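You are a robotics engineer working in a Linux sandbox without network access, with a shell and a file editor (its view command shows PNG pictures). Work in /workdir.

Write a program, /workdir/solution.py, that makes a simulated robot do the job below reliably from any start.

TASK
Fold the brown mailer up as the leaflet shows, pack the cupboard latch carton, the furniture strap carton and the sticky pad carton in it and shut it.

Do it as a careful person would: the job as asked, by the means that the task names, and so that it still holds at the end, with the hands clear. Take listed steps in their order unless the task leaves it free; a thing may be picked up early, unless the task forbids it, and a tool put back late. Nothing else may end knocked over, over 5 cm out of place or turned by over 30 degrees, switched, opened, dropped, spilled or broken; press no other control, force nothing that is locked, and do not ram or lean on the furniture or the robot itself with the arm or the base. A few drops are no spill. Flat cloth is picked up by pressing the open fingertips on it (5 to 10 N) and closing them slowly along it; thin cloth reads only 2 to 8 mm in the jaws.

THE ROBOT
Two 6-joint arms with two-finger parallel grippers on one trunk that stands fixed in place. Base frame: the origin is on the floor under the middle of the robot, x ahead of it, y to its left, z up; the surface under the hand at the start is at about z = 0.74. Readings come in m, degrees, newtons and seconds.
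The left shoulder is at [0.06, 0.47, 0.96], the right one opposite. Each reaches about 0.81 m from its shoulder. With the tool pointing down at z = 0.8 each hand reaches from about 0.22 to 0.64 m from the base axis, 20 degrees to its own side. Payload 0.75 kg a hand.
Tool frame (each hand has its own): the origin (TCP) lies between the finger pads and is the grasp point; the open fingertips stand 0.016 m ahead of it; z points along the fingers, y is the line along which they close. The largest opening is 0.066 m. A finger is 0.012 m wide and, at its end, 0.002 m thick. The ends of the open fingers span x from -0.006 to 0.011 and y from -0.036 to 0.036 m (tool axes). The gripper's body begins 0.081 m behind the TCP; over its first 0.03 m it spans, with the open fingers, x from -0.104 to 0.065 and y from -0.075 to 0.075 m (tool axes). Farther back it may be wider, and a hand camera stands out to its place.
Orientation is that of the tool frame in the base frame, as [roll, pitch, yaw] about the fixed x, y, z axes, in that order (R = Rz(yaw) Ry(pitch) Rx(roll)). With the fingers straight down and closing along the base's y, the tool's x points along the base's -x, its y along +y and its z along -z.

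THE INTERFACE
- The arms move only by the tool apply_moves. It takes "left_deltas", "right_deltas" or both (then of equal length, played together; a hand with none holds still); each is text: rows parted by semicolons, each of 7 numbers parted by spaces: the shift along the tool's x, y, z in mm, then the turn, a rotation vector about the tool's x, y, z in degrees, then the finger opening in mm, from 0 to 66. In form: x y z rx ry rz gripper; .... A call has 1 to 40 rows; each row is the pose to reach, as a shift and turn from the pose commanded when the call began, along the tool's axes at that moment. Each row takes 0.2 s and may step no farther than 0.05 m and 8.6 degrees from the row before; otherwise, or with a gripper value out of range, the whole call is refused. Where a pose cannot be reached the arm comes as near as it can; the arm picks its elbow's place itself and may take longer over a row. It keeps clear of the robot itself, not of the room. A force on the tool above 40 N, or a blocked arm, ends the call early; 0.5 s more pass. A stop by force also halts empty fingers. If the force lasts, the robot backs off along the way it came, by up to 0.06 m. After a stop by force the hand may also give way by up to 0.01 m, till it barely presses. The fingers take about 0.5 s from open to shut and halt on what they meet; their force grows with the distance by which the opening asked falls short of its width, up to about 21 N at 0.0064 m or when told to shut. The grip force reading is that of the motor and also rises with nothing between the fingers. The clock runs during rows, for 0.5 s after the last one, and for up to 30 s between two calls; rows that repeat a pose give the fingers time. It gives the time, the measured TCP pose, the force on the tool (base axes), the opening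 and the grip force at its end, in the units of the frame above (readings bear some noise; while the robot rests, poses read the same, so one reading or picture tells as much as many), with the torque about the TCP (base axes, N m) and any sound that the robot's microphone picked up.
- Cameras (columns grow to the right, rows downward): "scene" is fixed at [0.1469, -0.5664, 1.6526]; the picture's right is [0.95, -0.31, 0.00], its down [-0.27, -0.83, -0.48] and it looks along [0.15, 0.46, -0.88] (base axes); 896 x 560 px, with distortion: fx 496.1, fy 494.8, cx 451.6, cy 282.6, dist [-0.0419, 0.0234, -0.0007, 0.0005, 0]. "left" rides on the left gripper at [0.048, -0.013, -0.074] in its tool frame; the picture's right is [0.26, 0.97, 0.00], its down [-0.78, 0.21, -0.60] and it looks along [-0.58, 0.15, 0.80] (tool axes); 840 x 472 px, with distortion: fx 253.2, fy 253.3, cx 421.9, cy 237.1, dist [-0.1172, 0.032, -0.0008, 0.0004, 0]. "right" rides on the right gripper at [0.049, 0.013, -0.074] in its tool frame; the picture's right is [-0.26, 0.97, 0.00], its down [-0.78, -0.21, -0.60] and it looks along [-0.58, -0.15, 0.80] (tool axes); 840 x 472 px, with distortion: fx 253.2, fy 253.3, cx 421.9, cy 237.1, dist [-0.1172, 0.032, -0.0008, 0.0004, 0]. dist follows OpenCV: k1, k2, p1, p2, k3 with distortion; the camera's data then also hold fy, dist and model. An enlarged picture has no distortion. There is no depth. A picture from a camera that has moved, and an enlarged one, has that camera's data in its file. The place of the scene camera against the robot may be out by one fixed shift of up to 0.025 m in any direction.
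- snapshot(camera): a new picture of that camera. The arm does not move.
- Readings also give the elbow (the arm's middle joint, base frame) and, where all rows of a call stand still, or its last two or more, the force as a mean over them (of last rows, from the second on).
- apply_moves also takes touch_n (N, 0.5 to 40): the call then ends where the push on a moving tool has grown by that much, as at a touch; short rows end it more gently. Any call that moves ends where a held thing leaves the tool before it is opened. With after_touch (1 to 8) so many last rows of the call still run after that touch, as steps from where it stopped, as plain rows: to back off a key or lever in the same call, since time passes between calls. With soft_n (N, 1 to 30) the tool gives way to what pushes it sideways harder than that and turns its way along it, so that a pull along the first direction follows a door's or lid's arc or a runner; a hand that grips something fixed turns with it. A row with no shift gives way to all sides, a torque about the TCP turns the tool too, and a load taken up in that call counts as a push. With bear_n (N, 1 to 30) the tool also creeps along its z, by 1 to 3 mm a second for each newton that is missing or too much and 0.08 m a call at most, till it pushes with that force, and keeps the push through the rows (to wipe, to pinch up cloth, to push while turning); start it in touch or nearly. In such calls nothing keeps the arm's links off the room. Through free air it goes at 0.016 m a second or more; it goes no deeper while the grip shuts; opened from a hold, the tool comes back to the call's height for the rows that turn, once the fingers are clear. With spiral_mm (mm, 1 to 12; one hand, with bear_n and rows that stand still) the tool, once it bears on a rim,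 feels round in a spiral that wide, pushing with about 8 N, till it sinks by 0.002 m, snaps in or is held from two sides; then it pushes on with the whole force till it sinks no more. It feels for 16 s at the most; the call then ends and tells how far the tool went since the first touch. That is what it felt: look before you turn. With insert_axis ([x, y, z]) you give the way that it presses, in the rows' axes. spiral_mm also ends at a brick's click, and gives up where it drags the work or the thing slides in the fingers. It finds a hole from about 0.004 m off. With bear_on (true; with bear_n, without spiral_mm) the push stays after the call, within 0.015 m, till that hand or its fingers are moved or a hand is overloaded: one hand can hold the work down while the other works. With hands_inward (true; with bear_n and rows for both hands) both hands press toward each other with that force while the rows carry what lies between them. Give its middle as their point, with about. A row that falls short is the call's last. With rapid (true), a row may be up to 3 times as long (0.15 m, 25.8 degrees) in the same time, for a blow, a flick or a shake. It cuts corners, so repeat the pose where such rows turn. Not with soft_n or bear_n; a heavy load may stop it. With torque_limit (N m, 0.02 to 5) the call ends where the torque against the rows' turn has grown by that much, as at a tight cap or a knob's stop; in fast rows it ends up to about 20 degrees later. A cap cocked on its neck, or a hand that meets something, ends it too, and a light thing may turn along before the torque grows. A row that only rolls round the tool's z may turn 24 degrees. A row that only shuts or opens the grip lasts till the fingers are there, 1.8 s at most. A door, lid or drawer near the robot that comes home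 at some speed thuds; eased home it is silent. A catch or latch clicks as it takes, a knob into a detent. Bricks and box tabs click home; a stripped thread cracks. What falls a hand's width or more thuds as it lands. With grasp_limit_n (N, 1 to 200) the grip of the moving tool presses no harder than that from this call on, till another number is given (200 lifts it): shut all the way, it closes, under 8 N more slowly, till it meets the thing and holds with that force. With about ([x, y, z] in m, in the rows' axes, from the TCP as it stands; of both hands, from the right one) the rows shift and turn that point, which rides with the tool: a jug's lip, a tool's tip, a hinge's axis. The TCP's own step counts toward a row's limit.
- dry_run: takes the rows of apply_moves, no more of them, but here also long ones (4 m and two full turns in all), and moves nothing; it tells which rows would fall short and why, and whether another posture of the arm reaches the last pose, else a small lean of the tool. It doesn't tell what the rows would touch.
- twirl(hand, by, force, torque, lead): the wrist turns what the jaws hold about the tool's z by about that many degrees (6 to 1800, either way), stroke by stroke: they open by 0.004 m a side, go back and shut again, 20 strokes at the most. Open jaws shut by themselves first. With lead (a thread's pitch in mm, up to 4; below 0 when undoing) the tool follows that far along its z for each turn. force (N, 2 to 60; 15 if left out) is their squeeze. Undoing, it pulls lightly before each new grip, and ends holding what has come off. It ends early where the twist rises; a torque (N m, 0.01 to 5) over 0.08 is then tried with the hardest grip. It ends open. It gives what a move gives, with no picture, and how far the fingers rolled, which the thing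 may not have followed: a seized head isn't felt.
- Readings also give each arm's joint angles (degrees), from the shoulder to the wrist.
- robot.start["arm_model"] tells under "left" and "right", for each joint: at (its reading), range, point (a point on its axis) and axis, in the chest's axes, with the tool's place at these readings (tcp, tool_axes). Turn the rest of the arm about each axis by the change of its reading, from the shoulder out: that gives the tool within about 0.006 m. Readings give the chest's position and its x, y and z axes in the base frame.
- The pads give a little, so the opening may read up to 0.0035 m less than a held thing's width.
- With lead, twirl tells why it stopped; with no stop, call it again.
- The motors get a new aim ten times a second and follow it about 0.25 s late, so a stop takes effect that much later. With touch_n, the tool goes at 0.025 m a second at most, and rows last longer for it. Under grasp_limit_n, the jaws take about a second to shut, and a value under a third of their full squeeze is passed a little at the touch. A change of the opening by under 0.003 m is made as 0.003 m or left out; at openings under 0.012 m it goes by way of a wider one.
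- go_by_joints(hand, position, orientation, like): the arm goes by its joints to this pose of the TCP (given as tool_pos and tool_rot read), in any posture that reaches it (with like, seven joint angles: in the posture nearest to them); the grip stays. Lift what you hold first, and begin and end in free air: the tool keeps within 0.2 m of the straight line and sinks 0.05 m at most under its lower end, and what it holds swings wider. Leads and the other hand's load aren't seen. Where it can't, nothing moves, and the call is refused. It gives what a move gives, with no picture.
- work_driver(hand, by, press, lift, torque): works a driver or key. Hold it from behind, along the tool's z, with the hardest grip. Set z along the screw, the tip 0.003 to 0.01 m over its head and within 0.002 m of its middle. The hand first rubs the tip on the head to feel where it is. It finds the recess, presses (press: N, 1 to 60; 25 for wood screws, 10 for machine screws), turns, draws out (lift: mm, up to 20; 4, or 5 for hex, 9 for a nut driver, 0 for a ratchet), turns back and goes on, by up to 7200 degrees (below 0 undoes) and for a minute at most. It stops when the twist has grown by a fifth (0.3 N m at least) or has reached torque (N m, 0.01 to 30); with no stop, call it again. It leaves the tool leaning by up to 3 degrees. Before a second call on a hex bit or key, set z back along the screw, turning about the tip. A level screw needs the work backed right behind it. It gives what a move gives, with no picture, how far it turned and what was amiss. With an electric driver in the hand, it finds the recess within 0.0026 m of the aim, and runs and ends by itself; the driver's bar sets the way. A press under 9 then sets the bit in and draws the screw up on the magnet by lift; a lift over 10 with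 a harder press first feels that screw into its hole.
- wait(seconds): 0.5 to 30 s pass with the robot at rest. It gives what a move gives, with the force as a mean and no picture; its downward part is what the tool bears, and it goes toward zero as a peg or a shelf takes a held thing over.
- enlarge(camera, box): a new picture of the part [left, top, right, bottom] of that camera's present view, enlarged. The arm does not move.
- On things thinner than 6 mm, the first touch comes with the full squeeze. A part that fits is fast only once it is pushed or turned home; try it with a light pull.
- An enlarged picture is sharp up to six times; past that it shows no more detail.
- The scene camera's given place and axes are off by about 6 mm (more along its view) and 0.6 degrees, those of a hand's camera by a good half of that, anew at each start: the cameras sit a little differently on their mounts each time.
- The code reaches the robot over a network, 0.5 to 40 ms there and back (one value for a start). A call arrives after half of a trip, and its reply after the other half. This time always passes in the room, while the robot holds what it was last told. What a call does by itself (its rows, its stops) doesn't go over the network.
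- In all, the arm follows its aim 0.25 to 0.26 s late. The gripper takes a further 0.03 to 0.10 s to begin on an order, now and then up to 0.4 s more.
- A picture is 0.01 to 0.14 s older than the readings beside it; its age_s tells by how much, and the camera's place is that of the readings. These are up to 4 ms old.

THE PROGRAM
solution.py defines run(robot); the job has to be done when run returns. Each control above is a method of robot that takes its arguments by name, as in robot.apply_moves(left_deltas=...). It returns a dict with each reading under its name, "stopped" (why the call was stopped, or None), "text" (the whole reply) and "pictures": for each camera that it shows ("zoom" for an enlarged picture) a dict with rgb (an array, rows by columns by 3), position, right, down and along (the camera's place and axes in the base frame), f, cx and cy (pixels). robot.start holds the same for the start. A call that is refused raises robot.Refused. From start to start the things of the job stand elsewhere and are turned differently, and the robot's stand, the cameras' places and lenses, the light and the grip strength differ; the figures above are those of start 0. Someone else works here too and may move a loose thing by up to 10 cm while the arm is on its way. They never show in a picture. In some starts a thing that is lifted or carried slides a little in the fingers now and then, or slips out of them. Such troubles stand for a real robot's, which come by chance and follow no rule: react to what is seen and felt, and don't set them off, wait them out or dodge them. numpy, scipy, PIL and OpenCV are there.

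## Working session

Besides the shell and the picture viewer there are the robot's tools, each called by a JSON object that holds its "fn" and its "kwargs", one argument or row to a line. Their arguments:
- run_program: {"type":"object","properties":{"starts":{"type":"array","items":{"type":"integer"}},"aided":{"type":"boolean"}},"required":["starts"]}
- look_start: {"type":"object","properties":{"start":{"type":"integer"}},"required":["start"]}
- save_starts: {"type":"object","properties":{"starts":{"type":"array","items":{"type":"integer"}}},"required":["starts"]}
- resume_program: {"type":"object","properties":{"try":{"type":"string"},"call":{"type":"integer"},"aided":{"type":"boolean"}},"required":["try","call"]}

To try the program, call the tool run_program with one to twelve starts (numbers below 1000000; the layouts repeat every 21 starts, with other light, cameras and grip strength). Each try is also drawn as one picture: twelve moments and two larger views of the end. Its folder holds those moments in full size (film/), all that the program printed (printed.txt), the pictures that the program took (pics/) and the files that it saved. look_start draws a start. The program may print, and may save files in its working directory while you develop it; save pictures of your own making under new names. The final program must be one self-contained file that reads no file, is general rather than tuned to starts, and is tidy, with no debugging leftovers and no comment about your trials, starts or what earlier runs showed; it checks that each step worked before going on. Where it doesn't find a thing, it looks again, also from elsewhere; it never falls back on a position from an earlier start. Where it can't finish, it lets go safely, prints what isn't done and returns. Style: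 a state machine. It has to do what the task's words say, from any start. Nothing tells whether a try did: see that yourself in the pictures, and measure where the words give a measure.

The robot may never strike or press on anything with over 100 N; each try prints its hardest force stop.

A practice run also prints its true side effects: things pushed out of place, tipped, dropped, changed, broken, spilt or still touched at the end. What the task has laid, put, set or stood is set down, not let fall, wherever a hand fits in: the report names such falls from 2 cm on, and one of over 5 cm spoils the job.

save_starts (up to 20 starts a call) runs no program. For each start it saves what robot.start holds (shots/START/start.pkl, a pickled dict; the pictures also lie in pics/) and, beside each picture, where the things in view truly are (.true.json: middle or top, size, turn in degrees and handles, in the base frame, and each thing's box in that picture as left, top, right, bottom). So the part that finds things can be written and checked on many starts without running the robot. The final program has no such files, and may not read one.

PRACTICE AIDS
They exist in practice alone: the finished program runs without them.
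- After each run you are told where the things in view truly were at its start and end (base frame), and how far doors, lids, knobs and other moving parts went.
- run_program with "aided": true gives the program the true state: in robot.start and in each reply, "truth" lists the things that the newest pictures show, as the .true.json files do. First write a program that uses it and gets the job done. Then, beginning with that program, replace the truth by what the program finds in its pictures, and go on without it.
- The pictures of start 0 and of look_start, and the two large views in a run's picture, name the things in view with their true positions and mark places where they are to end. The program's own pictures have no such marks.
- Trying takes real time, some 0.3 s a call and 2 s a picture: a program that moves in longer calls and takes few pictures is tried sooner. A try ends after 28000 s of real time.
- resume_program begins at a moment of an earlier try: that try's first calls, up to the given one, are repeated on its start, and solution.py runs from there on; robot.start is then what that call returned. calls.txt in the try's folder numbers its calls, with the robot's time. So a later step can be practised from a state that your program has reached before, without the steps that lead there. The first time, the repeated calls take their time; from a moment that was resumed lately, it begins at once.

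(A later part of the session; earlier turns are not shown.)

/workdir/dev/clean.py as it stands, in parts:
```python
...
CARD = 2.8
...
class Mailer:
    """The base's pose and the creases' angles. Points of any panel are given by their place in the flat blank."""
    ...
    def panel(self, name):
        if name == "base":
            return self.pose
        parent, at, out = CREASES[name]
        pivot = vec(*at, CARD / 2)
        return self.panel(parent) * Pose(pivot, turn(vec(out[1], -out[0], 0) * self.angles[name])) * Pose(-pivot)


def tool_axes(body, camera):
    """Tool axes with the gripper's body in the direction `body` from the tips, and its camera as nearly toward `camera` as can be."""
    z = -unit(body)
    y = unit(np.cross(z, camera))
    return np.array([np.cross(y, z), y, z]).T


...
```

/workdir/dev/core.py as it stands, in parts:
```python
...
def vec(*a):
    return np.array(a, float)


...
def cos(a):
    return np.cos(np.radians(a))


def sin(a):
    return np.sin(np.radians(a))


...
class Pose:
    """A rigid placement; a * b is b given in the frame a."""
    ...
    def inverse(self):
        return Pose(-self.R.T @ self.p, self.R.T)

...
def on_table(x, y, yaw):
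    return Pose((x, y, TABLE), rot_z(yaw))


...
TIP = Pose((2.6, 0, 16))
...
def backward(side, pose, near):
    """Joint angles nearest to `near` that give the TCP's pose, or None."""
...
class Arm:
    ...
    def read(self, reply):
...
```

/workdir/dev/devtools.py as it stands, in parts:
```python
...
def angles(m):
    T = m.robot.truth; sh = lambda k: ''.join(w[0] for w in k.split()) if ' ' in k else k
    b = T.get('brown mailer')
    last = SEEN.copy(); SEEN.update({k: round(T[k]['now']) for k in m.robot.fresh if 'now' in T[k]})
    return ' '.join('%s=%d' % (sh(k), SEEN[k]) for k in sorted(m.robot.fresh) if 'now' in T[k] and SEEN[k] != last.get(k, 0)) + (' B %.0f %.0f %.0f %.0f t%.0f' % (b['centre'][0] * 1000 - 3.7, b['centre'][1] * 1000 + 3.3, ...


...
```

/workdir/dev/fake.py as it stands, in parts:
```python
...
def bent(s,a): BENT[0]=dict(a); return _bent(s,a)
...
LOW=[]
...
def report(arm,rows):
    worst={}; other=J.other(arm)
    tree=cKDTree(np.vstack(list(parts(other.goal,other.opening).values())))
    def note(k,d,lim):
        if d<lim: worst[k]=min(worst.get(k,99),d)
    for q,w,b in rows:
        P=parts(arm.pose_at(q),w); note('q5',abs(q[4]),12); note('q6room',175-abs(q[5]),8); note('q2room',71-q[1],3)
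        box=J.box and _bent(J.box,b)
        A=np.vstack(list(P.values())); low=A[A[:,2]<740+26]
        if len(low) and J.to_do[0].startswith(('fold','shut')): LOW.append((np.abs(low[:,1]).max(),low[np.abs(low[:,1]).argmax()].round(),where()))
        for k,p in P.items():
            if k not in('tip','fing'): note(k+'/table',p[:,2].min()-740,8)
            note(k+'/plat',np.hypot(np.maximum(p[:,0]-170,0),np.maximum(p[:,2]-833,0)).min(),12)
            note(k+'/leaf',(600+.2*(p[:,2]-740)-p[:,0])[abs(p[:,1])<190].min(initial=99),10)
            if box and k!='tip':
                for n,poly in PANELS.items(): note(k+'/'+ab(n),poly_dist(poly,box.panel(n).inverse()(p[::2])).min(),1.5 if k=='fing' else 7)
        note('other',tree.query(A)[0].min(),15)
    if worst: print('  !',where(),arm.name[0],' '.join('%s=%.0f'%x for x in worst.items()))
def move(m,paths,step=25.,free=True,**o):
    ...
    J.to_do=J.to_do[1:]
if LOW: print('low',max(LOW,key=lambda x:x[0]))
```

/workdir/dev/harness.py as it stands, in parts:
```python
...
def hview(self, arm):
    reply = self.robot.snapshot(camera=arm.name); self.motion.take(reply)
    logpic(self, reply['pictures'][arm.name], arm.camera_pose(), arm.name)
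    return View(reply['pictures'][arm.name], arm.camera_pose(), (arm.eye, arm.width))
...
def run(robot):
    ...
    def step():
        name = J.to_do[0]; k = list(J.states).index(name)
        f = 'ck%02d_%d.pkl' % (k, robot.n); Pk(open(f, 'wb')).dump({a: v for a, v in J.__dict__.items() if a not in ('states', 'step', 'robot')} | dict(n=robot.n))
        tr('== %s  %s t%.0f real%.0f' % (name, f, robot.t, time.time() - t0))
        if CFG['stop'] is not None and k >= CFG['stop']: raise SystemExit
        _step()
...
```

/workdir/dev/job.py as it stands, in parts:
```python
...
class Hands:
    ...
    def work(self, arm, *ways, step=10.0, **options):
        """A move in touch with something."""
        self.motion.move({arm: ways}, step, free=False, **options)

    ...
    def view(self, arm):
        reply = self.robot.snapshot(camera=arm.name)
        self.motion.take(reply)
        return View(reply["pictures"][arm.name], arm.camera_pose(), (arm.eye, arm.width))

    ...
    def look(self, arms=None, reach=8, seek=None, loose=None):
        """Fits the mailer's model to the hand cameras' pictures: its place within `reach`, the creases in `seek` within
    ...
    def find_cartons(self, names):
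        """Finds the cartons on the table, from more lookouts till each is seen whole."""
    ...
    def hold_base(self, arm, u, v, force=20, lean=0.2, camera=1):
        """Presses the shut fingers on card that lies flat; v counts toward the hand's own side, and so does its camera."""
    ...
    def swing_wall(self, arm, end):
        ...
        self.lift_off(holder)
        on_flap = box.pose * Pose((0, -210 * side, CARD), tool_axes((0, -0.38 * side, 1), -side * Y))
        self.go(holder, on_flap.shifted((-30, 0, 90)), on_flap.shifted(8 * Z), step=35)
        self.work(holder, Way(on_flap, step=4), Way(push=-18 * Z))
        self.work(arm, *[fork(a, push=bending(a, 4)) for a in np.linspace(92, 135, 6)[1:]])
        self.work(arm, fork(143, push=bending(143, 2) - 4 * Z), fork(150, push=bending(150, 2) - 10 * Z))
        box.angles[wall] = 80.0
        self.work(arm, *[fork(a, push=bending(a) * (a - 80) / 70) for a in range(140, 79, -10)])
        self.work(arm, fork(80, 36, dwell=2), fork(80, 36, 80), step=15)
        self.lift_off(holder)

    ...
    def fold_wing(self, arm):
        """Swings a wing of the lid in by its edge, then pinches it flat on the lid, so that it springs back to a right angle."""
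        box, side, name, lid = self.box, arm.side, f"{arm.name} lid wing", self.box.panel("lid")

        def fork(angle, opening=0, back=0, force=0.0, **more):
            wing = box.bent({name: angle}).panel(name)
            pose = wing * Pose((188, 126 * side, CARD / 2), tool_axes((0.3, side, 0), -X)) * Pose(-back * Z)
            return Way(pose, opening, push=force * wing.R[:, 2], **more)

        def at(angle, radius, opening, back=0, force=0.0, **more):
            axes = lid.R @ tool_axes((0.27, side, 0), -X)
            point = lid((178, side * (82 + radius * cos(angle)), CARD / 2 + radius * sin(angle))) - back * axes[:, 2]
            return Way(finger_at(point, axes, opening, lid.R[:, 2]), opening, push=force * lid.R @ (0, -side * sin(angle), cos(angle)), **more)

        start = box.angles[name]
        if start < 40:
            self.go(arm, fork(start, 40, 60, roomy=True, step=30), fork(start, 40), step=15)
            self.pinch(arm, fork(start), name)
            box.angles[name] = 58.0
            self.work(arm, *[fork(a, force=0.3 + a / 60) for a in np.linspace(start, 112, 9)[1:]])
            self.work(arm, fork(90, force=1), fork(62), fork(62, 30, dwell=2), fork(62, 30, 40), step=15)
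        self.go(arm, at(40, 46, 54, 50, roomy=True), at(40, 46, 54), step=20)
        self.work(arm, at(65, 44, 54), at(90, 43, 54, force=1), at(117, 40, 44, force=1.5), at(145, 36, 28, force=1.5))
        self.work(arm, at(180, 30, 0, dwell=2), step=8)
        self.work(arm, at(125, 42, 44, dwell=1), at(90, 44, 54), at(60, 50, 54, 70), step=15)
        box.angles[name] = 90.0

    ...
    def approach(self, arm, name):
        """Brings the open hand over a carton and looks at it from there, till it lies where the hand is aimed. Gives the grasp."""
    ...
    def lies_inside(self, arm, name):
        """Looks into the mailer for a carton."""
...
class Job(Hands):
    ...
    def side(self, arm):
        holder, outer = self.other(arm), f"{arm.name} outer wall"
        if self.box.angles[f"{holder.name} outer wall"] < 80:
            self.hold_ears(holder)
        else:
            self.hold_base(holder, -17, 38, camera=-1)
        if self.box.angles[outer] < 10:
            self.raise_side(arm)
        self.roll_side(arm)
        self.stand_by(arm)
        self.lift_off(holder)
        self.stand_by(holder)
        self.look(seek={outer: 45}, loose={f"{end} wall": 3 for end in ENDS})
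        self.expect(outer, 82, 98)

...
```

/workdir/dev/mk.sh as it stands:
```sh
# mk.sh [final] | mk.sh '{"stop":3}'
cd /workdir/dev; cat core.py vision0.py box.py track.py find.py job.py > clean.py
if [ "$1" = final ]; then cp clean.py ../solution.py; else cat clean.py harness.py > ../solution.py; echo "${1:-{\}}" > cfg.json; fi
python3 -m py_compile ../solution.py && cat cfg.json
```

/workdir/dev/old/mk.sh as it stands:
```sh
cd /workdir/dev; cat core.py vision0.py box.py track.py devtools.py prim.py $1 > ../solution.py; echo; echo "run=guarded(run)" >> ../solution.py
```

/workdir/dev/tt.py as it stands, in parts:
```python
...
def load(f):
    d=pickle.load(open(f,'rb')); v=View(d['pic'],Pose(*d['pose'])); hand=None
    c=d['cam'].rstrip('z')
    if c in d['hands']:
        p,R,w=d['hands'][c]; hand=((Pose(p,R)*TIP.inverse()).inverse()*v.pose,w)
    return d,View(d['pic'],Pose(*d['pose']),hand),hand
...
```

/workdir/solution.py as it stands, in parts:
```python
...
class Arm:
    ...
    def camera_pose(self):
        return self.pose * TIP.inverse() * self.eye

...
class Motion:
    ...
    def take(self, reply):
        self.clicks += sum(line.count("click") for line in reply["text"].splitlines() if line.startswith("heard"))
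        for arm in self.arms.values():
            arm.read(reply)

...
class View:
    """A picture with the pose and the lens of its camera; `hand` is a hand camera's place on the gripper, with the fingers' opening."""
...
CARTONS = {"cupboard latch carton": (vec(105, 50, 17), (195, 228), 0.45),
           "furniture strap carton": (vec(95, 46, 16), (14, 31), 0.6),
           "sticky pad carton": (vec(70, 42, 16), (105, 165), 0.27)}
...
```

```bash
cd /workdir/dev; cat > w1.py <<'E'
for _f in ('core','vision0','box'): exec(open('/workdir/dev/%s.py'%_f).read())
np.set_printoptions(precision=0,suppress=True,linewidth=200)
for x in (310,335,360):
  for lid in (-32,-43,-52):
    row=[]
    for tilt in (-.1,0,.15,.3,.45,.6,.8):
        box=Mailer(on_table(x,0,0),{'back wall':90,'lid':lid}); q=vec(40,0,100,-60,70,0); m=99; Q=[]
        for a in range(0,113,4):
            P=box.bent({'left lid wing':a}).panel('left lid wing')*Pose((188,126,1.4),tool_axes((tilt,1,0),-X))
            q=backward(1,P*TIP.inverse(),q); Q.append(q)
        Q=np.array(Q); row.append('%3.0f(%4.0f)'%(np.abs(Q[:,4]).min(),Q[-1,4]))
    print(x,lid,*row)
E
python3 w1.py
```

```text
310 -32  44( -85)  34( -83)  20( -82)   6( -81)   7(  82)  17(  83)  29(  85)
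310 -43  27( -81)  18( -81)   4( -82)  10(  84)  22(  87)  32(  90)  43(  94)
310 -52  14( -81)   5( -82)  10( -85)  22(  89)  34(  94)  44(  99)  55( 106)
335 -32  42( -83)  32( -82)  18( -81)   4( -81)   9(  82)  20(  83)  32(  86)
335 -43  25( -80)  15( -81)   3(  82)  12(  85)  24(  88)  35(  92)  46(  97)Traceback (most recent call last):
  File "/workdir/dev/w1.py", line 11, in <module>
    Q=np.array(Q); row.append('%3.0f(%4.0f)'%(np.abs(Q[:,4]).min(),Q[-1,4]))
ValueError: setting an array element with a sequence. The requested array has an inhomogeneous shape after 1 dimensions. The detected shape was (29,) + inhomogeneous part.
```

```bash
cd /workdir/dev; python3 - <<'E'
s=open('job.py').read()
s=s.replace('''            pose = wing * Pose((188, 126 * side, CARD / 2), tool_axes((0.3, side, 0), -X)) * Pose(-back * Z)''','''            pose = wing * Pose((188, 126 * side, CARD / 2), tool_axes((sin(slant), side * cos(slant), 0), -X)) * Pose(-back * Z)''')
s=s.replace('''self.box.panel("lid")

        def fork(angle, opening=0, back=0, force=0.0, **more):''','''self.box.panel("lid")
        slant = np.clip(69 + box.angles["lid"], 15, 38)

        def fork(angle, opening=0, back=0, force=0.0, **more):''')
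s=s.replace('''        self.work(arm, fork(80, 36, dwell=2), fork(80, 36, 80), step=15)''','''        self.work(arm, fork(80, 36, dwell=2), fork(80, 36).pose * Pose(-85 * Z), step=15)''')
s=s.replace('self.hold_base(holder, -17, 38, camera=-1)','self.hold_base(holder, -17, 40, lean=0.21, camera=-1)')
open('job.py','w').write(s)
s=open('fake.py').read()
s=s.replace("if LOW: print('low',max(LOW,key=lambda x:x[0]))","for k in {l[2] for l in LOW if l[0]>262}: print('low',max((l for l in LOW if l[2]==k),key=lambda x:x[0])[1:])")
s=s.replace("    if worst: print(","    worst={k:v for k,v in worst.items() if not k.startswith('fing/') or v<-9 or k[5:] in('plat','leaf') or QUIET==0 or sys._getframe(1).f_locals.get('free')}\n    if worst: print(").replace("LOW=[]","LOW=[]; QUIET=1")
open('fake.py','w').write(s)
E
time python3 fake.py 2 | sed -n '/tuck flap/,$p'
```

```text
== fold the tuck flap
== fold the left wing
== fold the right wing
== pack the cupboard latch carton
  ! set_down:2<put_in:14 l rail/lid=4
  ! set_down:3<put_in:14 l rail/lid=4
== pack the furniture strap carton
== pack the sticky pad carton
== shut the lid
low (array([346., 288., 766.]), 'swing_wall:22<wall:4')
low (array([346., 288., 766.]), 'swing_wall:39<wall:4')
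low (array([346., 288., 766.]), 'swing_wall:40<wall:4')
low (array([306., 298., 766.]), 'fold_ear:12<ears:6')
low (array([342., 279., 766.]), 'swing_wall:36<wall:4')
low (array([324., 295., 765.]), 'fold_ear:14<ears:6')
low (array([358., 278., 764.]), 'swing_wall:31<wall:4')
real	0m39.150s
user	0m39.268s
sys	0m0.052s
```

```bash
cd /workdir/dev; sh mk.sh '{}'
```

```text
{}
```

{"fn": "run_program", "kwargs": {
  "starts": [2],
  "aided": true
}}

```text
start 2: the program ran to its end; ended at 0 s after 0 calls; force stops 0; side effects: none; picture: runs/055_start2/film.png
truly, at the start (base frame, m): brown mailer middle [0.323, -0.035, 0.741], turned -109.0 degrees; cupboard latch carton middle [0.394, 0.347, 0.748], turned -29.0 degrees; brown mailer inside top [0.327, -0.036, 0.743], turned -109.0 degrees; furniture strap carton middle [0.433, -0.279, 0.748], turned 149.0 degrees; sticky pad carton middle [0.417, -0.375, 0.748], turned 26.0 degrees; brown mailer left front ear middle [0.275, 0.103, 0.741], turned to -0.0 degrees (shut 90.0, open 0.0); brown mailer left outer wall middle [0.364, 0.087, 0.741], turned to -0.0 degrees (shut 90.0, open 0.0); brown mailer front wall middle [0.237, -0.006, 0.741], turned to 0.0 degrees (shut 90.0, open 0.0); brown mailer left wall top middle [0.376, 0.123, 0.741], turned to 0.0 degrees (shut 90.0, open 0.0); brown mailer left inner wall middle [0.388, 0.158, 0.741], turned to 0.0 degrees (shut 90.0, open 0.0); brown mailer right inner wall middle [0.258, -0.227, 0.741], turned to 0.0 degrees (shut 90.0, open 0.0); brown mailer right wall top middle [0.27, -0.192, 0.741], turned to 0.0 degrees (shut 90.0, open 0.0); brown mailer right back ear middle [0.371, -0.172, 0.741], turned to 0.0 degrees (shut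 90.0, open 0.0); brown mailer right outer wall middle [0.282, -0.156, 0.741], turned to -0.0 degrees (shut 90.0, open 0.0); brown mailer left back ear middle [0.445, 0.046, 0.741], turned to 0.0 degrees (shut 90.0, open 0.0); brown mailer right lid wing middle [0.459, -0.194, 0.741], turned to 0.0 degrees (shut 90.0, open 0.0)
truly, at the end (base frame, m): brown mailer middle [0.323, -0.035, 0.741], turned -109.0 degrees; cupboard latch carton middle [0.394, 0.347, 0.748], turned -29.0 degrees; brown mailer inside top [0.327, -0.036, 0.743], turned -109.0 degrees; furniture strap carton middle [0.433, -0.279, 0.748], turned 149.0 degrees; sticky pad carton middle [0.417, -0.375, 0.748], turned 26.0 degrees; brown mailer left front ear middle [0.275, 0.103, 0.741], turned to -0.0 degrees (shut 90.0, open 0.0); brown mailer left outer wall middle [0.364, 0.087, 0.741], turned to -0.0 degrees (shut 90.0, open 0.0); brown mailer front wall middle [0.237, -0.006, 0.741], turned to 0.0 degrees (shut 90.0, open 0.0); brown mailer left wall top middle [0.376, 0.123, 0.741], turned to 0.0 degrees (shut 90.0, open 0.0); brown mailer left inner wall middle [0.388, 0.158, 0.741], turned to 0.0 degrees (shut 90.0, open 0.0); brown mailer right inner wall middle [0.258, -0.227, 0.741], turned to 0.0 degrees (shut 90.0, open 0.0); brown mailer right wall top middle [0.27, -0.192, 0.741], turned to 0.0 degrees (shut 90.0, open 0.0); brown mailer right back ear middle [0.371, -0.172, 0.741], turned to 0.0 degrees (shut 90.0, open 0.0); brown mailer right outer wall middle [0.282, -0.156, 0.741], turned to -0.0 degrees (shut 90.0, open 0.0); brown mailer left back ear middle [0.445, 0.046, 0.741], turned to 0.0 degrees (shut 90.0, open 0.0); brown mailer right lid wing middle [0.459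, -0.194, 0.741], turned to 0.0 degrees (shut 90.0, open 0.0)
truly, parts that move: brown mailer left front ear turns from 90 (shut) to 0 (open) degrees: -0 at the start, -0 to -0 on the way, -0 at the end; brown mailer left outer wall turns from 90 (shut) to 0 (open) degrees: -0 at the start, -0 to -0 on the way, -0 at the end; brown mailer front wall turns from 90 (shut) to 0 (open) degrees: 0 at the start, 0 to 0 on the way, 0 at the end; brown mailer left wall top turns from 90 (shut) to 0 (open) degrees: 0 at the start, 0 to 0 on the way, 0 at the end; brown mailer left inner wall turns from 90 (shut) to 0 (open) degrees: 0 at the start, 0 to 0 on the way, 0 at the end; brown mailer right inner wall turns from 90 (shut) to 0 (open) degrees: 0 at the start, 0 to 0 on the way, 0 at the end; brown mailer right wall top turns from 90 (shut) to 0 (open) degrees: 0 at the start, 0 to 0 on the way, 0 at the end; brown mailer right back ear turns from 90 (shut) to 0 (open) degrees: 0 at the start, 0 to 0 on the way, 0 at the end
FAILED AttributeError("Can't get local object 'run.<locals>.recover'") [('run', 1573), ('step', 1847)]
```

```bash
cd /workdir/dev; sed -i "s/if a not in ('states', 'step', 'robot')/if a not in ('states', 'step', 'robot', 'recover')/" harness.py; sh mk.sh '{}'; cat > dry.py <<'E'
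"""Runs the harness offline up to the first robot call, to catch silly errors."""
import pickle,os,sys
os.makedirs('/tmp/dry',exist_ok=True); os.chdir('/tmp/dry')
S={'__name__':'sol'}; exec(compile(open('/workdir/solution.py').read(),'solution.py','exec'),S)
class R:
    start=pickle.load(open('/workdir/shots/2/start.pkl','rb'))
    class Refused(Exception): pass
S['run'](R())
E
python3 dry.py; python3 -m pyflakes clean.py 2>&1 | head
```

```text
{}
FAILED AttributeError("'R' object has no attribute 'go_by_joints'") [('run', 1573), ('step', 1850), ('step', 1581), ('find_mailer', 1603), ('swing', 341), ('call', 1741)]
python3.13: No module named pyflakes
```

{"fn": "run_program", "kwargs": {
  "starts": [2],
  "aided": true
}}

```text
start 2: the program ran to its end; ended at 3 s after 4 calls; force stops 0; side effects: none; picture: runs/056_start2/film.png
truly, at the start (base frame, m): brown mailer middle [0.323, -0.035, 0.741], turned -109.0 degrees; cupboard latch carton middle [0.394, 0.347, 0.748], turned -29.0 degrees; brown mailer inside top [0.327, -0.036, 0.743], turned -109.0 degrees; furniture strap carton middle [0.433, -0.279, 0.748], turned 149.0 degrees; sticky pad carton middle [0.417, -0.375, 0.748], turned 26.0 degrees; brown mailer left front ear middle [0.275, 0.103, 0.741], turned to -0.0 degrees (shut 90.0, open 0.0); brown mailer left outer wall middle [0.364, 0.087, 0.741], turned to -0.0 degrees (shut 90.0, open 0.0); brown mailer front wall middle [0.237, -0.006, 0.741], turned to 0.0 degrees (shut 90.0, open 0.0); brown mailer left wall top middle [0.376, 0.123, 0.741], turned to 0.0 degrees (shut 90.0, open 0.0); brown mailer left inner wall middle [0.388, 0.158, 0.741], turned to 0.0 degrees (shut 90.0, open 0.0); brown mailer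 right inner wall middle [0.258, -0.227, 0.741], turned to 0.0 degrees (shut 90.0, open 0.0); brown mailer right wall top middle [0.27, -0.192, 0.741], turned to 0.0 degrees (shut 90.0, open 0.0); brown mailer right back ear middle [0.371, -0.172, 0.741], turned to 0.0 degrees (shut 90.0, open 0.0); brown mailer right outer wall middle [0.282, -0.156, 0.741], turned to -0.0 degrees (shut 90.0, open 0.0); brown mailer left back ear middle [0.445, 0.046, 0.741], turned to 0.0 degrees (shut 90.0, open 0.0); brown mailer right lid wing middle [0.459, -0.194, 0.741], turned to 0.0 degrees (shut 90.0, open 0.0)
truly, at the end (base frame, m): brown mailer middle [0.323, -0.035, 0.741], turned -109.0 degrees; cupboard latch carton middle [0.394, 0.347, 0.748], turned -29.0 degrees; brown mailer inside top [0.327, -0.036, 0.743], turned -109.0 degrees; furniture strap carton middle [0.433, -0.279, 0.748], turned 149.0 degrees; sticky pad carton middle [0.417, -0.375, 0.748], turned 26.0 degrees; brown mailer right inner wall middle [0.258, -0.227, 0.741], turned to 0.0 degrees (shut 90.0, open 0.0); brown mailer right wall top middle [0.27, -0.192, 0.741], turned to 0.0 degrees (shut 90.0, open 0.0); brown mailer right outer wall middle [0.282, -0.156, 0.741], turned to -0.0 degrees (shut 90.0, open 0.0); brown mailer right back ear middle [0.371, -0.172, 0.741], turned to 0.0 degrees (shut 90.0, open 0.0); brown mailer left inner wall middle [0.388, 0.158, 0.741], turned to 0.0 degrees (shut 90.0, open 0.0); brown mailer right lid wing middle [0.459, -0.194, 0.741], turned to 0.0 degrees (shut 90.0, open 0.0); brown mailer left wall top middle [0.376, 0.123, 0.741], turned to 0.0 degrees (shut 90.0, open 0.0); brown mailer left front ear middle [0.275, 0.103, 0.741], turned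 to -0.0 degrees (shut 90.0, open 0.0); brown mailer right front ear middle [0.201, -0.115, 0.741], turned to -0.0 degrees (shut 90.0, open 0.0); brown mailer left outer wall middle [0.364, 0.087, 0.741], turned to -0.0 degrees (shut 90.0, open 0.0); brown mailer back wall middle [0.409, -0.064, 0.741], turned to -0.0 degrees (shut 90.0, open 0.0)
truly, parts that move: brown mailer left front ear turns from 90 (shut) to 0 (open) degrees: -0 at the start, -0 to -0 on the way, -0 at the end; brown mailer left outer wall turns from 90 (shut) to 0 (open) degrees: -0 at the start, -0 to -0 on the way, -0 at the end; brown mailer front wall turns from 90 (shut) to 0 (open) degrees: 0 at the start, 0 to 0 on the way, 0 at the end; brown mailer left wall top turns from 90 (shut) to 0 (open) degrees: 0 at the start, 0 to 0 on the way, 0 at the end; brown mailer left inner wall turns from 90 (shut) to 0 (open) degrees: 0 at the start, 0 to 0 on the way, 0 at the end; brown mailer right inner wall turns from 90 (shut) to 0 (open) degrees: 0 at the start, 0 to 0 on the way, 0 at the end; brown mailer right wall top turns from 90 (shut) to 0 (open) degrees: 0 at the start, 0 to 0 on the way, 0 at the end; brown mailer right back ear turns from 90 (shut) to 0 (open) degrees: 0 at the start, 0 to 0 on the way, 0 at the end
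FAILED KeyError('left_joint angles') [('run', 1573), ('step', 1850), ('step', 1581), ('find_mailer', 1604), ('lookouts', 1077), ('hview', 1797), ('take', 238), ('read', 174)]
```

```bash
cd /workdir/dev; python3 - <<'E'
s=open('job.py').read()
s=s.replace('''        reply = self.robot.snapshot(camera=arm.name)
        self.motion.take(reply)
        return View(reply["pictures"][arm.name], arm.camera_pose(), (arm.eye, arm.width))''','''        return View(self.robot.snapshot(camera=arm.name)["pictures"][arm.name], arm.camera_pose(), (arm.eye, arm.width))''')
open('job.py','w').write(s)
s=open('harness.py').read()
s=s.replace("; self.motion.take(reply)","")
open('harness.py','w').write(s)
E
sh mk.sh '{}'; ls ../runs/009_start2 | head -30 | tr '\n' ' '; cat > dry2.py <<'E'
import pickle,os,sys,glob
os.makedirs('/tmp/dry',exist_ok=True); os.chdir('/tmp/dry')
S={'__name__':'sol'}; exec(compile(open('/workdir/solution.py').read(),'solution.py','exec'),S); globals().update({k:v for k,v in S.items() if k[0]!='_'})
st=pickle.load(open('/workdir/shots/2/start.pkl','rb'))
class R:
    start=st
    class Refused(Exception): pass
    def snapshot(s,camera): return {'pictures':{camera:st['pictures'][camera]}}
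    def enlarge(s,camera,box): return {'pictures':{'zoom':st['pictures'][camera]}}
    def apply_moves(s,**k): return st|{'stopped':None}
    go_by_joints=apply_moves
S['CFG']['stop']=None
S['Job'].TRIES=1
S['run'](R())
J=S['JOB'][0]
for f in (lambda:J.look(reach=15,seek={'lid':10}),lambda:J.find_cartons(CARTONS),lambda:J.approach(J.right,'sticky pad carton'),lambda:J.lies_inside(J.right,'sticky pad carton')):
    try: print(f())
    except Trouble as e: print('T',e)
E
python3 dry2.py; grep -v tip /tmp/dry/trace.txt | cut -c1-200 | head -40
```

```text
{}
calls.txt ck_cal.pkl film film.png pic001.pkl pic002.pkl pic003.pkl pic004.pkl pic005.pkl pic006.pkl pic007.pkl pic008.pkl pic009.pkl pic010.pkl pic011.pkl pic012.pkl pic013.pkl pic014.pkl pic015.pkl pic016.pkl pics printed.txt solution.py find the mailer: the left camera does not see the flat mailer well enough
not done: find the mailer; clear the table; measure the arms; fold the back wall; fold the front wall; fold the left ears; fold the right ears; fold the right side; fold the left side; fold the tuck flap; fold the left wing; fold the right wing; pack the cupboard latch carton; pack the furniture strap carton; pack the sticky pad carton; shut the lid
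None
None
<sol.Grasp object at 0x7f366724fb60>
False
== find the mailer  ck00_0.pkl t0 real0
!!  the left camera does not see the flat mailer well enough
      [f8] 
== end t0 real1
 LOOK <lambda>:0<<module>:16 p10 [304.5 -16.4] -19.4 224/667 223/667 231/667 |  (1s)
 CARTON p12 clc None None
 CARTON p12 clc None None
 CARTON p12 fsc [ 367.3 -333.6  740. ] 144 h16 mis 3.0 None
 CARTON p12 fsc [ 412.3 -261.5  740. ] 148 h16 mis 1.9 None
 CARTON p12 spc None None
 CARTON p12 spc [ 394.8 -356.5  740. ] 26 h16 mis 2.9 None
 CARTON p14 clc None None
 CARTON p14 clc None None
 CARTON p14 fsc [ 367.3 -333.6  740. ] 144 h16 mis 3.0 None
 CARTON p14 fsc [ 412.3 -261.5  740. ] 148 h16 mis 1.9 None
 CARTON p14 spc None None
 CARTON p14 spc [ 394.8 -356.5  740. ] 26 h16 mis 2.9 None
 CARTON p16 clc None None
 CARTON p16 clc None None
 CARTON p16 fsc [ 367.3 -333.6  740. ] 144 h16 mis 3.0 None
 CARTON p16 fsc [ 412.3 -261.5  740. ] 148 h16 mis 1.9 None
 CARTON p16 spc None None
 CARTON p16 spc [ 394.8 -356.5  740. ] 26 h16 mis 2.9 None
 CARTON p16 clc [397.3 338.  740. ] 152 h17 mis 0.6 None
 CARTON p17 spc [ 394.8 -356.5  740. ] 26 h16 mis 2.9 None
 CARTON p18 spc [ 400.2 -361.5  721.1] 26 h16 mis 2.0 None
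```

{"fn": "run_program", "kwargs": {
  "starts": [2],
  "aided": true
}}

```text
start 2: the program ran to its end; ended at 333 s after 243 calls; force stops 1, the hardest at 40 N; side effects: none; picture: runs/057_start2/film.png
truly, at the start (base frame, m): brown mailer middle [0.323, -0.035, 0.741], turned -109.0 degrees; cupboard latch carton middle [0.394, 0.347, 0.748], turned -29.0 degrees; brown mailer inside top [0.327, -0.036, 0.743], turned -109.0 degrees; furniture strap carton middle [0.433, -0.279, 0.748], turned 149.0 degrees; sticky pad carton middle [0.417, -0.375, 0.748], turned 26.0 degrees; brown mailer left front ear middle [0.275, 0.103, 0.741], turned to -0.0 degrees (shut 90.0, open 0.0); brown mailer left outer wall middle [0.364, 0.087, 0.741], turned to -0.0 degrees (shut 90.0, open 0.0); brown mailer front wall middle [0.237, -0.006, 0.741], turned to 0.0 degrees (shut 90.0, open 0.0); brown mailer left wall top middle [0.376, 0.123, 0.741], turned to 0.0 degrees (shut 90.0, open 0.0); brown mailer left inner wall middle [0.388, 0.158, 0.741], turned to 0.0 degrees (shut 90.0, open 0.0); brown mailer right inner wall middle [0.258, -0.227, 0.741], turned to 0.0 degrees (shut 90.0, open 0.0); brown mailer right wall top middle [0.27, -0.192, 0.741], turned to 0.0 degrees (shut 90.0, open 0.0); brown mailer right back ear middle [0.371, -0.172, 0.741], turned to 0.0 degrees (shut 90.0, open 0.0); brown mailer right outer wall middle [0.282, -0.156, 0.741], turned to -0.0 degrees (shut 90.0, open 0.0); brown mailer left back ear middle [0.445, 0.046, 0.741], turned to 0.0 degrees (shut 90.0, open 0.0); brown mailer right lid wing middle [0.459, -0.194, 0.741], turned to 0.0 degrees (shut 90.0, open 0.0)
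truly, at the end (base frame, m): brown mailer middle [0.292, -0.005, 0.742], turned -93.0 degrees; cupboard latch carton middle [0.401, 0.343, 0.748], turned 0.0 degrees; brown mailer inside top [0.296, -0.005, 0.743], turned -93.0 degrees; furniture strap carton middle [0.305, -0.345, 0.748], turned 180.0 degrees; sticky pad carton middle [0.417, -0.375, 0.748], turned 26.0 degrees; brown mailer right inner wall middle [0.282, -0.208, 0.742], turned to 0.0 degrees (shut 90.0, open 0.0); brown mailer left inner wall middle [0.301, 0.198, 0.742], turned to 0.0 degrees (shut 90.0, open 0.0); brown mailer right wall top middle [0.284, -0.17, 0.742], turned to -0.0 degrees (shut 90.0, open 0.0); brown mailer left wall top middle [0.3, 0.161, 0.742], turned to -0.0 degrees (shut 90.0, open 0.0); brown mailer right outer wall middle [0.286, -0.133, 0.742], turned to 0.0 degrees (shut 90.0, open 0.0); brown mailer left outer wall middle [0.298, 0.123, 0.742], turned to 0.0 degrees (shut 90.0, open 0.0); brown mailer right back ear middle [0.375, -0.124, 0.75], turned to 0.0 degrees (shut 90.0, open 0.0); brown mailer left front ear middle [0.208, 0.114, 0.742], turned to 0.0 degrees (shut 90.0, open 0.0); brown mailer left back ear middle [0.384, 0.106, 0.755], turned to 11.5 degrees (shut 90.0, open 0.0); brown mailer right front ear middle [0.197, -0.116, 0.742], turned to 0.0 degrees (shut 90.0, open 0.0); brown mailer right lid wing middle [0.463, -0.121, 0.773], turned to 0.0 degrees (shut 90.0, open 0.0)
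truly, parts that move: brown mailer left front ear turns from 90 (shut) to 0 (open) degrees: -0 at the start, -0 to -0 on the way, 0 at the end; brown mailer left outer wall turns from 90 (shut) to 0 (open) degrees: -0 at the start, -0 to -0 on the way, 0 at the end; brown mailer front wall turns from 90 (shut) to 0 (open) degrees: 0 at the start, 0 to 0.4 on the way, 0.3 at the end; brown mailer left wall top turns from 90 (shut) to 0 (open) degrees: 0 at the start, -0.1 to 0 on the way, -0 at the end; brown mailer left inner wall turns from 90 (shut) to 0 (open) degrees: 0 at the start, 0 to 0.2 on the way, 0 at the end; brown mailer right inner wall turns from 90 (shut) to 0 (open) degrees: 0 at the start, 0 to 0.3 on the way, 0 at the end; brown mailer right wall top turns from 90 (shut) to 0 (open) degrees: 0 at the start, -0.3 to 0 on the way, -0 at the end; brown mailer right back ear turns from 90 (shut) to 0 (open) degrees: 0 at the start, 0 to 0 on the way, 0 at the end
clear the table: a move ended early: a row fell short
fold the back wall: the left hand does not hold the left back ear
fold the back wall: a move ended early: stopped in row 5 (right hand): the force on the tool passed its limit at 40 N (the readings are from after the stop); the commanded pose is now the measured one
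fold the back wall: the left hand does not hold the left back ear
fold the back wall: the left hand does not hold the left back ear
not done: fold the back wall; fold the front wall; fold the left ears; fold the right ears; fold the right side; fold the left side; fold the tuck flap; fold the left wing; fold the right wing; pack the cupboard latch carton; pack the furniture strap carton; pack the sticky pad carton; shut the lid
```

```bash
cd /workdir/runs/057_start2; grep -v "measure_arms\|travel" trace.txt | cut -c1-175 | head -150
```

```text
== find the mailer  ck00_0.pkl t0 real0
 CAL [319.  -32.1 740. ] -18.2 [0.8 0.9 0.6 0.8 1.1 0.8 0.8 0.8 0.6 0.6] 0s
     [ 1.3  0.6  0.2 -5.2  1.   7.3  0.  -0.  -0.3  0.1 -0.2 -0.1  0.2 -3.  -0.8  0.6 -0.7  0.1]
     [ 1.7  0.7 -0.4 -3.6  0.   0.4  0.4  0.   0.1  0.  -0.2  0.  -0.2  3.   1.6 -0.  -0.2 -0.1]
    eyes [ 48.3 -11.7 -78. ] [ 46.4  12.7 -73.4]
== clear the table  ck01_28.pkl t35 real34
 CARTON p14 clc [389.5 350.3 740. ] 151 h17 mis 1.2 | true [394. 347. 748.] -29 t0
 CARTON p14 clc None | true [394. 347. 748.] -29 t0
 CARTON p14 fsc None | true [ 433. -279.  748.] 149 t0
 CARTON p14 fsc [ 432.7 -274.7  740. ] 149 h16 mis 0.9 | true [ 433. -279.  748.] 149 t0
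 CARTON p14 spc None | true [ 417. -375.  748.] 26 t0
 CARTON p14 spc [ 418.6 -372.4  740. ] 27 h16 mis 2.5 | true [ 417. -375.  748.] 26 t0
 CARTON p16 clc [388.4 349.  740. ] 151 h17 mis 0.7 | true [394. 347. 748.] -29 t0
 CARTON p16 clc None | true [394. 347. 748.] -29 t0
 CARTON p16 fsc None | true [ 433. -279.  748.] 149 t0
 CARTON p16 fsc [ 431.7 -274.2  740. ] 149 h16 mis 0.7 | true [ 433. -279.  748.] 149 t0
 CARTON p16 spc None | true [ 417. -375.  748.] 26 t0
 CARTON p16 spc [ 416.5 -370.7  740. ] 27 h16 mis 0.7 | true [ 417. -375.  748.] 26 t0
  approach:13<clear_table:8      #35 l tip [-76.1 386.1  58.5] err [ 1.4 -2.1  1. ] F [1 0 2] w66.0
 CARTON p17 clc [388.7 348.7 740. ] 151 h17 mis 0.7 | true [394. 347. 748.] -29 t0
  pick:4<park:5                  #37 l tip [-52.  381.7  30.1] err [ 0.6 -1.8  0.6] F [-4  0  2] w66.0
  pick:6<park:5                  #40 l tip [-54.8 383.5   5.8] err [-2.2 -0.  -1.7] F [0 0 2] w66.0
  pick:9<park:5                  #41 l tip [-54.5 383.8   5.6] err [-2.   0.2 -1.9] F [1 0 5] w49.0
  pick:11<park:5                 #42 l tip [-51.8 384.   32.8] err [0.8 0.4 0.3] F [ 0  0 -4] w49.0
  park:9<clear_table:8           #43 l tip [-46.2 382.   31. ] err [-0.8  0.  -1.5] F [-1  0  2] w49.0
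  set_down:2<park:12             #44 l tip [-47.5 382.3   5.9] err [-2.   0.3 -1.6] F [0 0 2] w49.0
  set_down:3<park:12             #45 l tip [-47.6 382.6   5.7] err [-2.2  0.6 -1.8] F [ 0 -1  2] w63.2
  set_down:4<park:12             #46 l tip [-45.4 383.1  87.5] err [-0.   1.1 -0. ] F [ 0  0 -4] w63.2
  approach:13<clear_table:8      #47 r tip [ 155.1 -187.7   56.4] err [-3.1  1.7 -0.1] F [0 1 2] w66.0
 CARTON p18 fsc [ 431.7 -275.7  740. ] 149 h16 mis 1.2 | true [ 433. -279.  748.] 149 t0
  pick:4<park:5                  #49 r tip [ 183.  -196.2   28.8] err [-0.   0.1  0.3] F [-3 -3  2] w66.0
  pick:6<park:5                  #50 r tip [ 183.4 -196.7    5.6] err [ 0.4 -0.4 -0.9] F [1 1 2] w66.0
  pick:9<park:5                  #51 r tip [ 182.1 -198.5    3.5] err [-1.  -2.2 -3. ] F [-2 -2  3] w45.0
  pick:11<park:5                 #52 r tip [ 184.1 -196.3   31.4] err [ 1.   0.  -0.1] F [ 1  1 -5] w45.0
  park:9<clear_table:8           #53 r tip [  84.5 -298.8   34.2] err [0.8 1.  2.7] F [ 3  2 -3] w45.0
  set_down:2<park:12             #54 r tip [  82.  -299.8    6.5] err [-1.7 -0.1  0. ] F [-1  0  2] w45.0
  set_down:3<park:12             #55 r tip [  82.4 -300.1    6.4] err [-1.3 -0.4 -0.1] F [-1  0  1] w58.9
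  set_down:4<park:12             #56 r tip [  87.1 -298.5   90.5] err [3.4 1.3 4. ] F [ 0  0 -3] w58.9
 LOOK clear_table:10 p20 [319.1 -32. ] -18.2 776/805 | dB -3.9 3.0 0.8 z0 t0 (0s)
  slide:15<clear_table:11        #60 l tip [ -1.2 193.   70.9] err [-1.2  3.  -1.9] F [-3  2  0] w66.0
  slide:15<clear_table:11        #60 r tip [  -2.3 -190.3   73.1] err [-2.3 -0.3  0.3] F [-1 -3  0] w65.1
 LOOK slide:16<clear_table:11 p22 [318.7 -32.2] -18.2 339/352 | dB -4.3 2.8 0.8 z0 t0 (0s)
  slide:19<clear_table:11        #63 l tip [  0.2 190.6   2.1] err [-0.   0.2 -0.7] F [-1  1 21] w0.0
  slide:19<clear_table:11        #63 r tip [  -0.9 -190.8    2.3] err [-1.4 -1.2 -0.5] F [-1 -3 24] w0.0
  slide:21<clear_table:11        #64 l tip [-14.2 192.3   2.7] err [0. 0. 0.] F [10 -2 10] w0.0
  slide:21<clear_table:11        #64 r tip [  -2.5 -190.1    2.4] err [0. 0. 0.] F [ 5 -4 23] w0.0
!!  a move ended early: a row fell short
      [f23] dB 0.7 -0.2 -1.2 z1 t0
  release:6<recover:6            #67 l tip [-23.2 189.9  68.2] err [ -8.6  -2.1 -14.5] F [ 1  0 -3] w0.0
  release:6<recover:6            #69 r tip [  -7.8 -187.4   76.2] err [-5.8  2.3 -6.2] F [-1  0 -3] w0.0
== clear the table  ck01_70.pkl t91 real98
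 CARTON p25 clc [395.5 346.1 740. ] -0 h17 mis 1.0 | true [401. 343. 748.] 0 t0
 CARTON p25 clc None | true [401. 343. 748.] 0 t0
 CARTON p25 fsc None | true [ 305. -345.  748.] 180 t0
 CARTON p25 fsc [ 303.9 -342.9  740. ] 0 h16 mis 0.8 | true [ 305. -345.  748.] 180 t0
 CARTON p25 spc None | true [ 417. -375.  748.] 26 t0
 CARTON p25 spc [ 418.1 -372.5  740. ] 28 h16 mis 2.5 | true [ 417. -375.  748.] 26 t0
 LOOK clear_table:10 p27 [313.5 -29. ] -16.8 768/793 | dB -3.5 3.0 0.2 z1 t0 (0s)
  slide:15<clear_table:11        #77 l tip [ -4.8 188.3  66.1] err [-4.8 -1.7 -6.7] F [-4  2  1] w66.0
  slide:15<clear_table:11        #77 r tip [  -0.7 -187.4   70.9] err [-0.7  2.6 -1.9] F [-1 -4  1] w66.0
 LOOK slide:16<clear_table:11 p29 [313.2 -29.4] -16.8 312/327 | dB -3.8 2.6 0.2 z1 t0 (0s)
  slide:19<clear_table:11        #80 l tip [ -3.4 189.8   2.1] err [-3.7 -0.7 -0.7] F [ 0 -1 22] w0.0
  slide:19<clear_table:11        #80 r tip [  -0.1 -189.6    2.3] err [-0.3 -0.2 -0.5] F [-1 -4 35] w0.0
  slide:21<clear_table:11        #81 l tip [-87.7 207.    2.8] err [-5.8  2.5 -0. ] F [ 9 -3  7] w0.0
  slide:21<clear_table:11        #81 r tip [  27.  -155.9    2.2] err [-1.1  3.4 -0.6] F [-7 -6 20] w0.0
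  slide:23<clear_table:11        #82 l tip [-88.  206.8  52.4] err [-0.3 -0.1 -0.3] F [ 0  0 -4] w0.0
  slide:23<clear_table:11        #82 r tip [  27.8 -155.3   50.3] err [ 0.8  0.6 -2. ] F [ 0  0 -4] w0.0
 LOOK slide:26<clear_table:11 p31 [301.5   2.6] -2.1 820/850 | dB -4.5 2.6 0.9 z1 t0 (1s)
 CARTON p33 clc [395.3 346.7 740. ] -0 h17 mis 0.8 | true [401. 343. 748.] 0 t0
 CARTON p33 clc None | true [401. 343. 748.] 0 t0
 CARTON p33 fsc None | true [ 305. -345.  748.] 180 t0
 CARTON p33 fsc [ 303.8 -343.1  740. ] 0 h16 mis 0.7 | true [ 305. -345.  748.] 180 t0
 CARTON p33 spc None | true [ 417. -375.  748.] 26 t0
 CARTON p33 spc [ 418.3 -372.1  740. ] 27 h16 mis 2.4 | true [ 417. -375.  748.] 26 t0
 LOOK clear_table:10 p35 [301.5   2.8] -2.2 808/832 | dB -4.5 2.8 0.8 z1 t0 (0s)
== measure the arms  ck02_91.pkl t121 real139
 LOOK measure_finely:1 p37 [301.4   2.7] -2.2 810/832 | dB -4.6 2.7 0.8 z1 t0 (0s)
 CAL [301.6   2.1 740. ] -2.3 [0.8 0.8 0.7 1.  0.7 1.4 0.4 1.  0.8 0.6 0.6 0.7] 1s
     [ 1.3  0.5  0.2 -5.2  1.   7.   0.5  0.2  0.2  0.  -0.2 -0.1  0.1 -3.9 -0.8  0.5 -0.7  0.1]
     [ 1.6  0.1 -0.  -3.6 -0.   0.4  0.5  0.1  0.4 -0.  -0.2  0.  -0.1  3.9 -0.5 -0.1 -0.1 -0.1]
    eyes [ 48.2 -11.8 -78. ] [ 46.5  12.7 -73.4]
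== fold the back wall  ck03_119.pkl t159 real178
 LOOK wall:2 p51 [300.9   2.5] -2.3 806/829 | dB -5.1 2.5 0.7 z1 t0 (0s)
  hold_base:5<swing_wall:15      #122 r tip [-35.7 -15.7 109.3] err [ 4.3 -0.7 -0.7] F [-2 -5 -1] w66.0
 LOOK hold_base:6<swing_wall:15 p53 [301.4   2.9] -2.2 643/672 | dB -4.6 2.9 0.8 z1 t0 (0s)
  hold_base:7<swing_wall:15      #125 r tip [-26.8 -14.2  10. ] err [3.2 0.8 0. ] F [1 2 2] w0.0
  hold_base:8<swing_wall:15      #126 r tip [-27.3 -14.9   2.4] err [ 2.7  0.1 -0.4] F [ 0 -2 30] w0.0
  swing_wall:16<wall:4           #127 l tip [ 96.6 128.2  41.2] err [-4.4  3.2 -3.8] F [-3  1  1] w49.0
 LOOK swing_wall:17<wall:4 p55 [302.    2.5] -2.4 189/196 | dB -4.0 2.5 0.6 z0 t0 (0s)
  lift_ear:10<swing_wall:18      #130 l tip [ 97.2 124.9  10.8] err [-3.8  2.1 -2.7] F [-1  1  2] w49.0
  lift_ear:12<swing_wall:18      #135 l tip [102.4 122.1   3.1] err [ 1.4 -0.6 -0.4] F [-1 -1  6] w48.7
  lift_ear:13<swing_wall:18      #136 l tip [ 99.2 115.5   3.8] err [-1.8 -1.3  0.3] F [0 8 6] w50.8
  lift_ear:15<swing_wall:18      #137 l tip [ 99.6 115.9  12.2] err [-1.4 -0.4 -2.6] F [ 6  2 -3] w50.5
  lift_ear:15<swing_wall:18      #138 l tip [ 99.5 114.8  21.4] err [-1.5  0.4 -3.5] F [ 5  1 -2] w50.5
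  lift_ear:15<swing_wall:18      #139 l tip [ 99.7 112.   30.9] err [-1.3  1.  -3.7] F [ 5  3 -1] w50.2
  lift_ear:15<swing_wall:18      #140 l tip [ 99.3 108.4  39.5] err [-1.7  2.  -3.8] F [5 1 0] w49.9
  lift_ear:15<swing_wall:18      #141 l tip [ 99.2 103.   48. ] err [-1.8  2.3 -3. ] F [5 1 0] w49.6
  swing_wall:19<wall:4           #142 l tip [121.2 117.3   8.8] err [17.7 25.  -2.4] F [-6 13  6] w14.9
  pinch:2<swing_wall:20          #143 l tip [102.5  98.5   6.1] err [-1.   2.8 -2.2] F [1 0 2] w0.0
!!  the left hand does not hold the left back ear
      [f56] dB -10.0 10.5 6.6 z0 t0
  release:6<recover:6            #145 l tip [122.4 151.6  61.7] err [-0.5  4.3 -4.4] F [ 2 -1 -3] w0.0
  release:6<recover:6            #147 r tip [-22.6 -29.5  80.1] err [ 1.2  0.2 -1.4] F [ 2  4 -3] w0.0
== fold the back wall  ck03_148.pkl t200 real243
 LOOK wall:2 p58 [307.1  -5. ] -8.9 778/846 | dB -4.9 3.0 0.1 z0 t0 lbe=0(11) (0s)
  hold_base:5<swing_wall:15      #151 r tip [-37.7 -16.8 108.1] err [ 2.3 -1.8 -1.9] F [-2 -6 -1] w65.7
 LOOK hold_base:6<swing_wall:15 p60 [307.4  -4.8] -8.9 592/654 | dB -4.6 3.2 0.1 z0 t0 lbe=0(11) (0s)
  hold_base:7<swing_wall:15      #154 r tip [-26.4 -13.2   8.7] err [ 3.6  1.8 -1.3] F [0 1 1] w0.0
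  hold_base:8<swing_wall:15      #155 r tip [-26.5 -14.9   2.4] err [ 3.5  0.1 -0.4] F [ 2  2 34] w0.0
  swing_wall:16<wall:4           #156 l tip [ 98.8 125.5  40.3] err [-2.2  0.5 -4.7] F [-5  2  1] w51.2
 LOOK swing_wall:17<wall:4 p62 [308.3  -5.5] -9.1 174/197 | dB -3.7 2.5 -0.1 z0 t0 lbe=0(11) (0s)
  lift_ear:10<swing_wall:18      #159 l tip [ 98.4 124.2  10.9] err [-2.6  1.4 -2.6] F [-1  0  1] w51.2
  lift_ear:12<swing_wall:18      #164 l tip [100.1 123.8   3.2] err [-0.9  1.  -0.2] F [ 0  0 10] w50.8
  lift_ear:13<swing_wall:18      #165 l tip [ 98.8 114.1   4.1] err [-2.2 -2.7  0.6] F [-8 12  5] w50.5
  lift_ear:15<swing_wall:18      #166 l tip [ 98.7 111.5  15.2] err [-2.3 -4.8  0.4] F [ 6  2 -2] w50.2
  lift_ear:15<swing_wall:18      #167 l tip [ 95.1 103.1  25.1] err [ -5.9 -11.2   0.2] F [ 7 -2 -3] w49.3
  lift_ear:15<swing_wall:18      #168 l tip [92.3 99.3 29.9] err [ -8.7 -11.7  -4.6] F [ 7 -3 -4] w49.3
  lift_ear:15<swing_wall:18      #169 l tip [91.3 97.4 36.6] err [-9.7 -9.1 -6.7] F [ 7 -3 -4] w49.3
  lift_ear:15<swing_wall:18      #170 l tip [92.2 94.7 41.8] err [-8.8 -5.9 -9.2] F [ 7 -3 -4] w49.3
  swing_wall:19<wall:4           #171 l tip [105.   95.8   9.7] err [ 1.5  3.5 -1.5] F [-6  3  2] w13.6
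  pinch:2<swing_wall:20          #172 l tip [105.3  96.1   9. ] err [1.8 0.4 0.7] F [ 1 -1  3] w1.9
  swing_wall:22<wall:4           #173 l tip [ 55.7 100.3  50.7] err [-0.9  1.3  2.4] F [0 1 8] w2.2
    TEXT stops so far: 1, the hardest at 40 N
    TEXT stopped in row 5 (right hand): the force on the tool passed its limit at 40 N (the readings are from after the stop); the commanded pose is now the measured one
  swing_wall:29<wall:4           #174 r tip [-106.6  -10.8    2.7] err [0. 0. 0.] F [2 3 0] w0.0
  swing_wall:29<wall:4           #174 l tip [ 1.4 84.2 50.5] err [0. 0. 0.] F [ 3 -1  1] w2.2
!!  a move ended early: stopped in row 5 (right hand): the force on the tool passed its limit at 40 N (the readings are from after the stop); the commanded pose is now the mea
      [f63] dB 72.0 5.0 11.0 z0 t0
    TEXT stops so far: 1, the hardest at 40 N
  release:6<recover:6            #176 l tip [ 22.1 164.6  82.2] err [10.6  4.  10.1] F [ 5 -1 -5] w30.1
    TEXT stops so far: 1, the hardest at 40 N
    TEXT stops so far: 1, the hardest at 40 N
  release:6<recover:6            #178 r tip [-102.2  -22.3   96.7] err [ 7.5 -1.9 14.7] F [ 2  2 -3] w0.0
    TEXT stops so far: 1, the hardest at 40 N
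== fold the back wall  ck03_179.pkl t242 real313
 LOOK wall:2 p65 [320.7   0.2] -8.4 88/765 96/558 363/496 | dB -4.3 2.2 0.6 z0 t0 lbe=0(19) (1s)
    TEXT stops so far: 1, the hardest at 40 N
  slide:15<wall:3                #182 l tip [  8.3 189.4  82.8] err [ 8.3 -0.6 10. ] F [-5  2  0] w66.0
  slide:15<wall:3                #182 r tip [   1.6 -187.1   82.1] err [1.6 2.9 9.3] F [0 0 2] w66.0
 LOOK slide:16<wall:3 p67 [319.6  -0.3] -8.5 250/333 | dB -5.4 1.7 0.5 z0 t0 lbe=0(19) (0s)
    TEXT stops so far: 1, the hardest at 40 N
  slide:19<wall:3                #185 l tip [  6.1 189.7   2.4] err [ 5.5 -1.  -0.4] F [ 1 -1 12] w0.0
  slide:19<wall:3                #185 r tip [   1.8 -189.2    2.4] err [ 0.5  0.2 -0.4] F [ 1  1 10] w0.0
    TEXT stops so far: 1, the hardest at 40 N
  slide:21<wall:3                #186 l tip [-54.1 181.4   2.7] err [-0.6 -3.  -0.1] F [ 6 -2  4] w0.0
  slide:21<wall:3                #186 r tip [  16.  -193.5    3.7] err [13.3 -2.   0.9] F [-2 -3  2] w0.0
    TEXT stops so far: 1, the hardest at 40 N
  slide:23<wall:3                #187 l tip [-47.8 177.1  58.1] err [ 6.3 -4.3  5.3] F [ 0  1 -3] w0.0
  slide:23<wall:3                #187 r tip [  20.9 -189.7   61.3] err [4.9 3.8 7.5] F [-1  0 -4] w0.0
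    TEXT stops so far: 1, the hardest at 40 N
```

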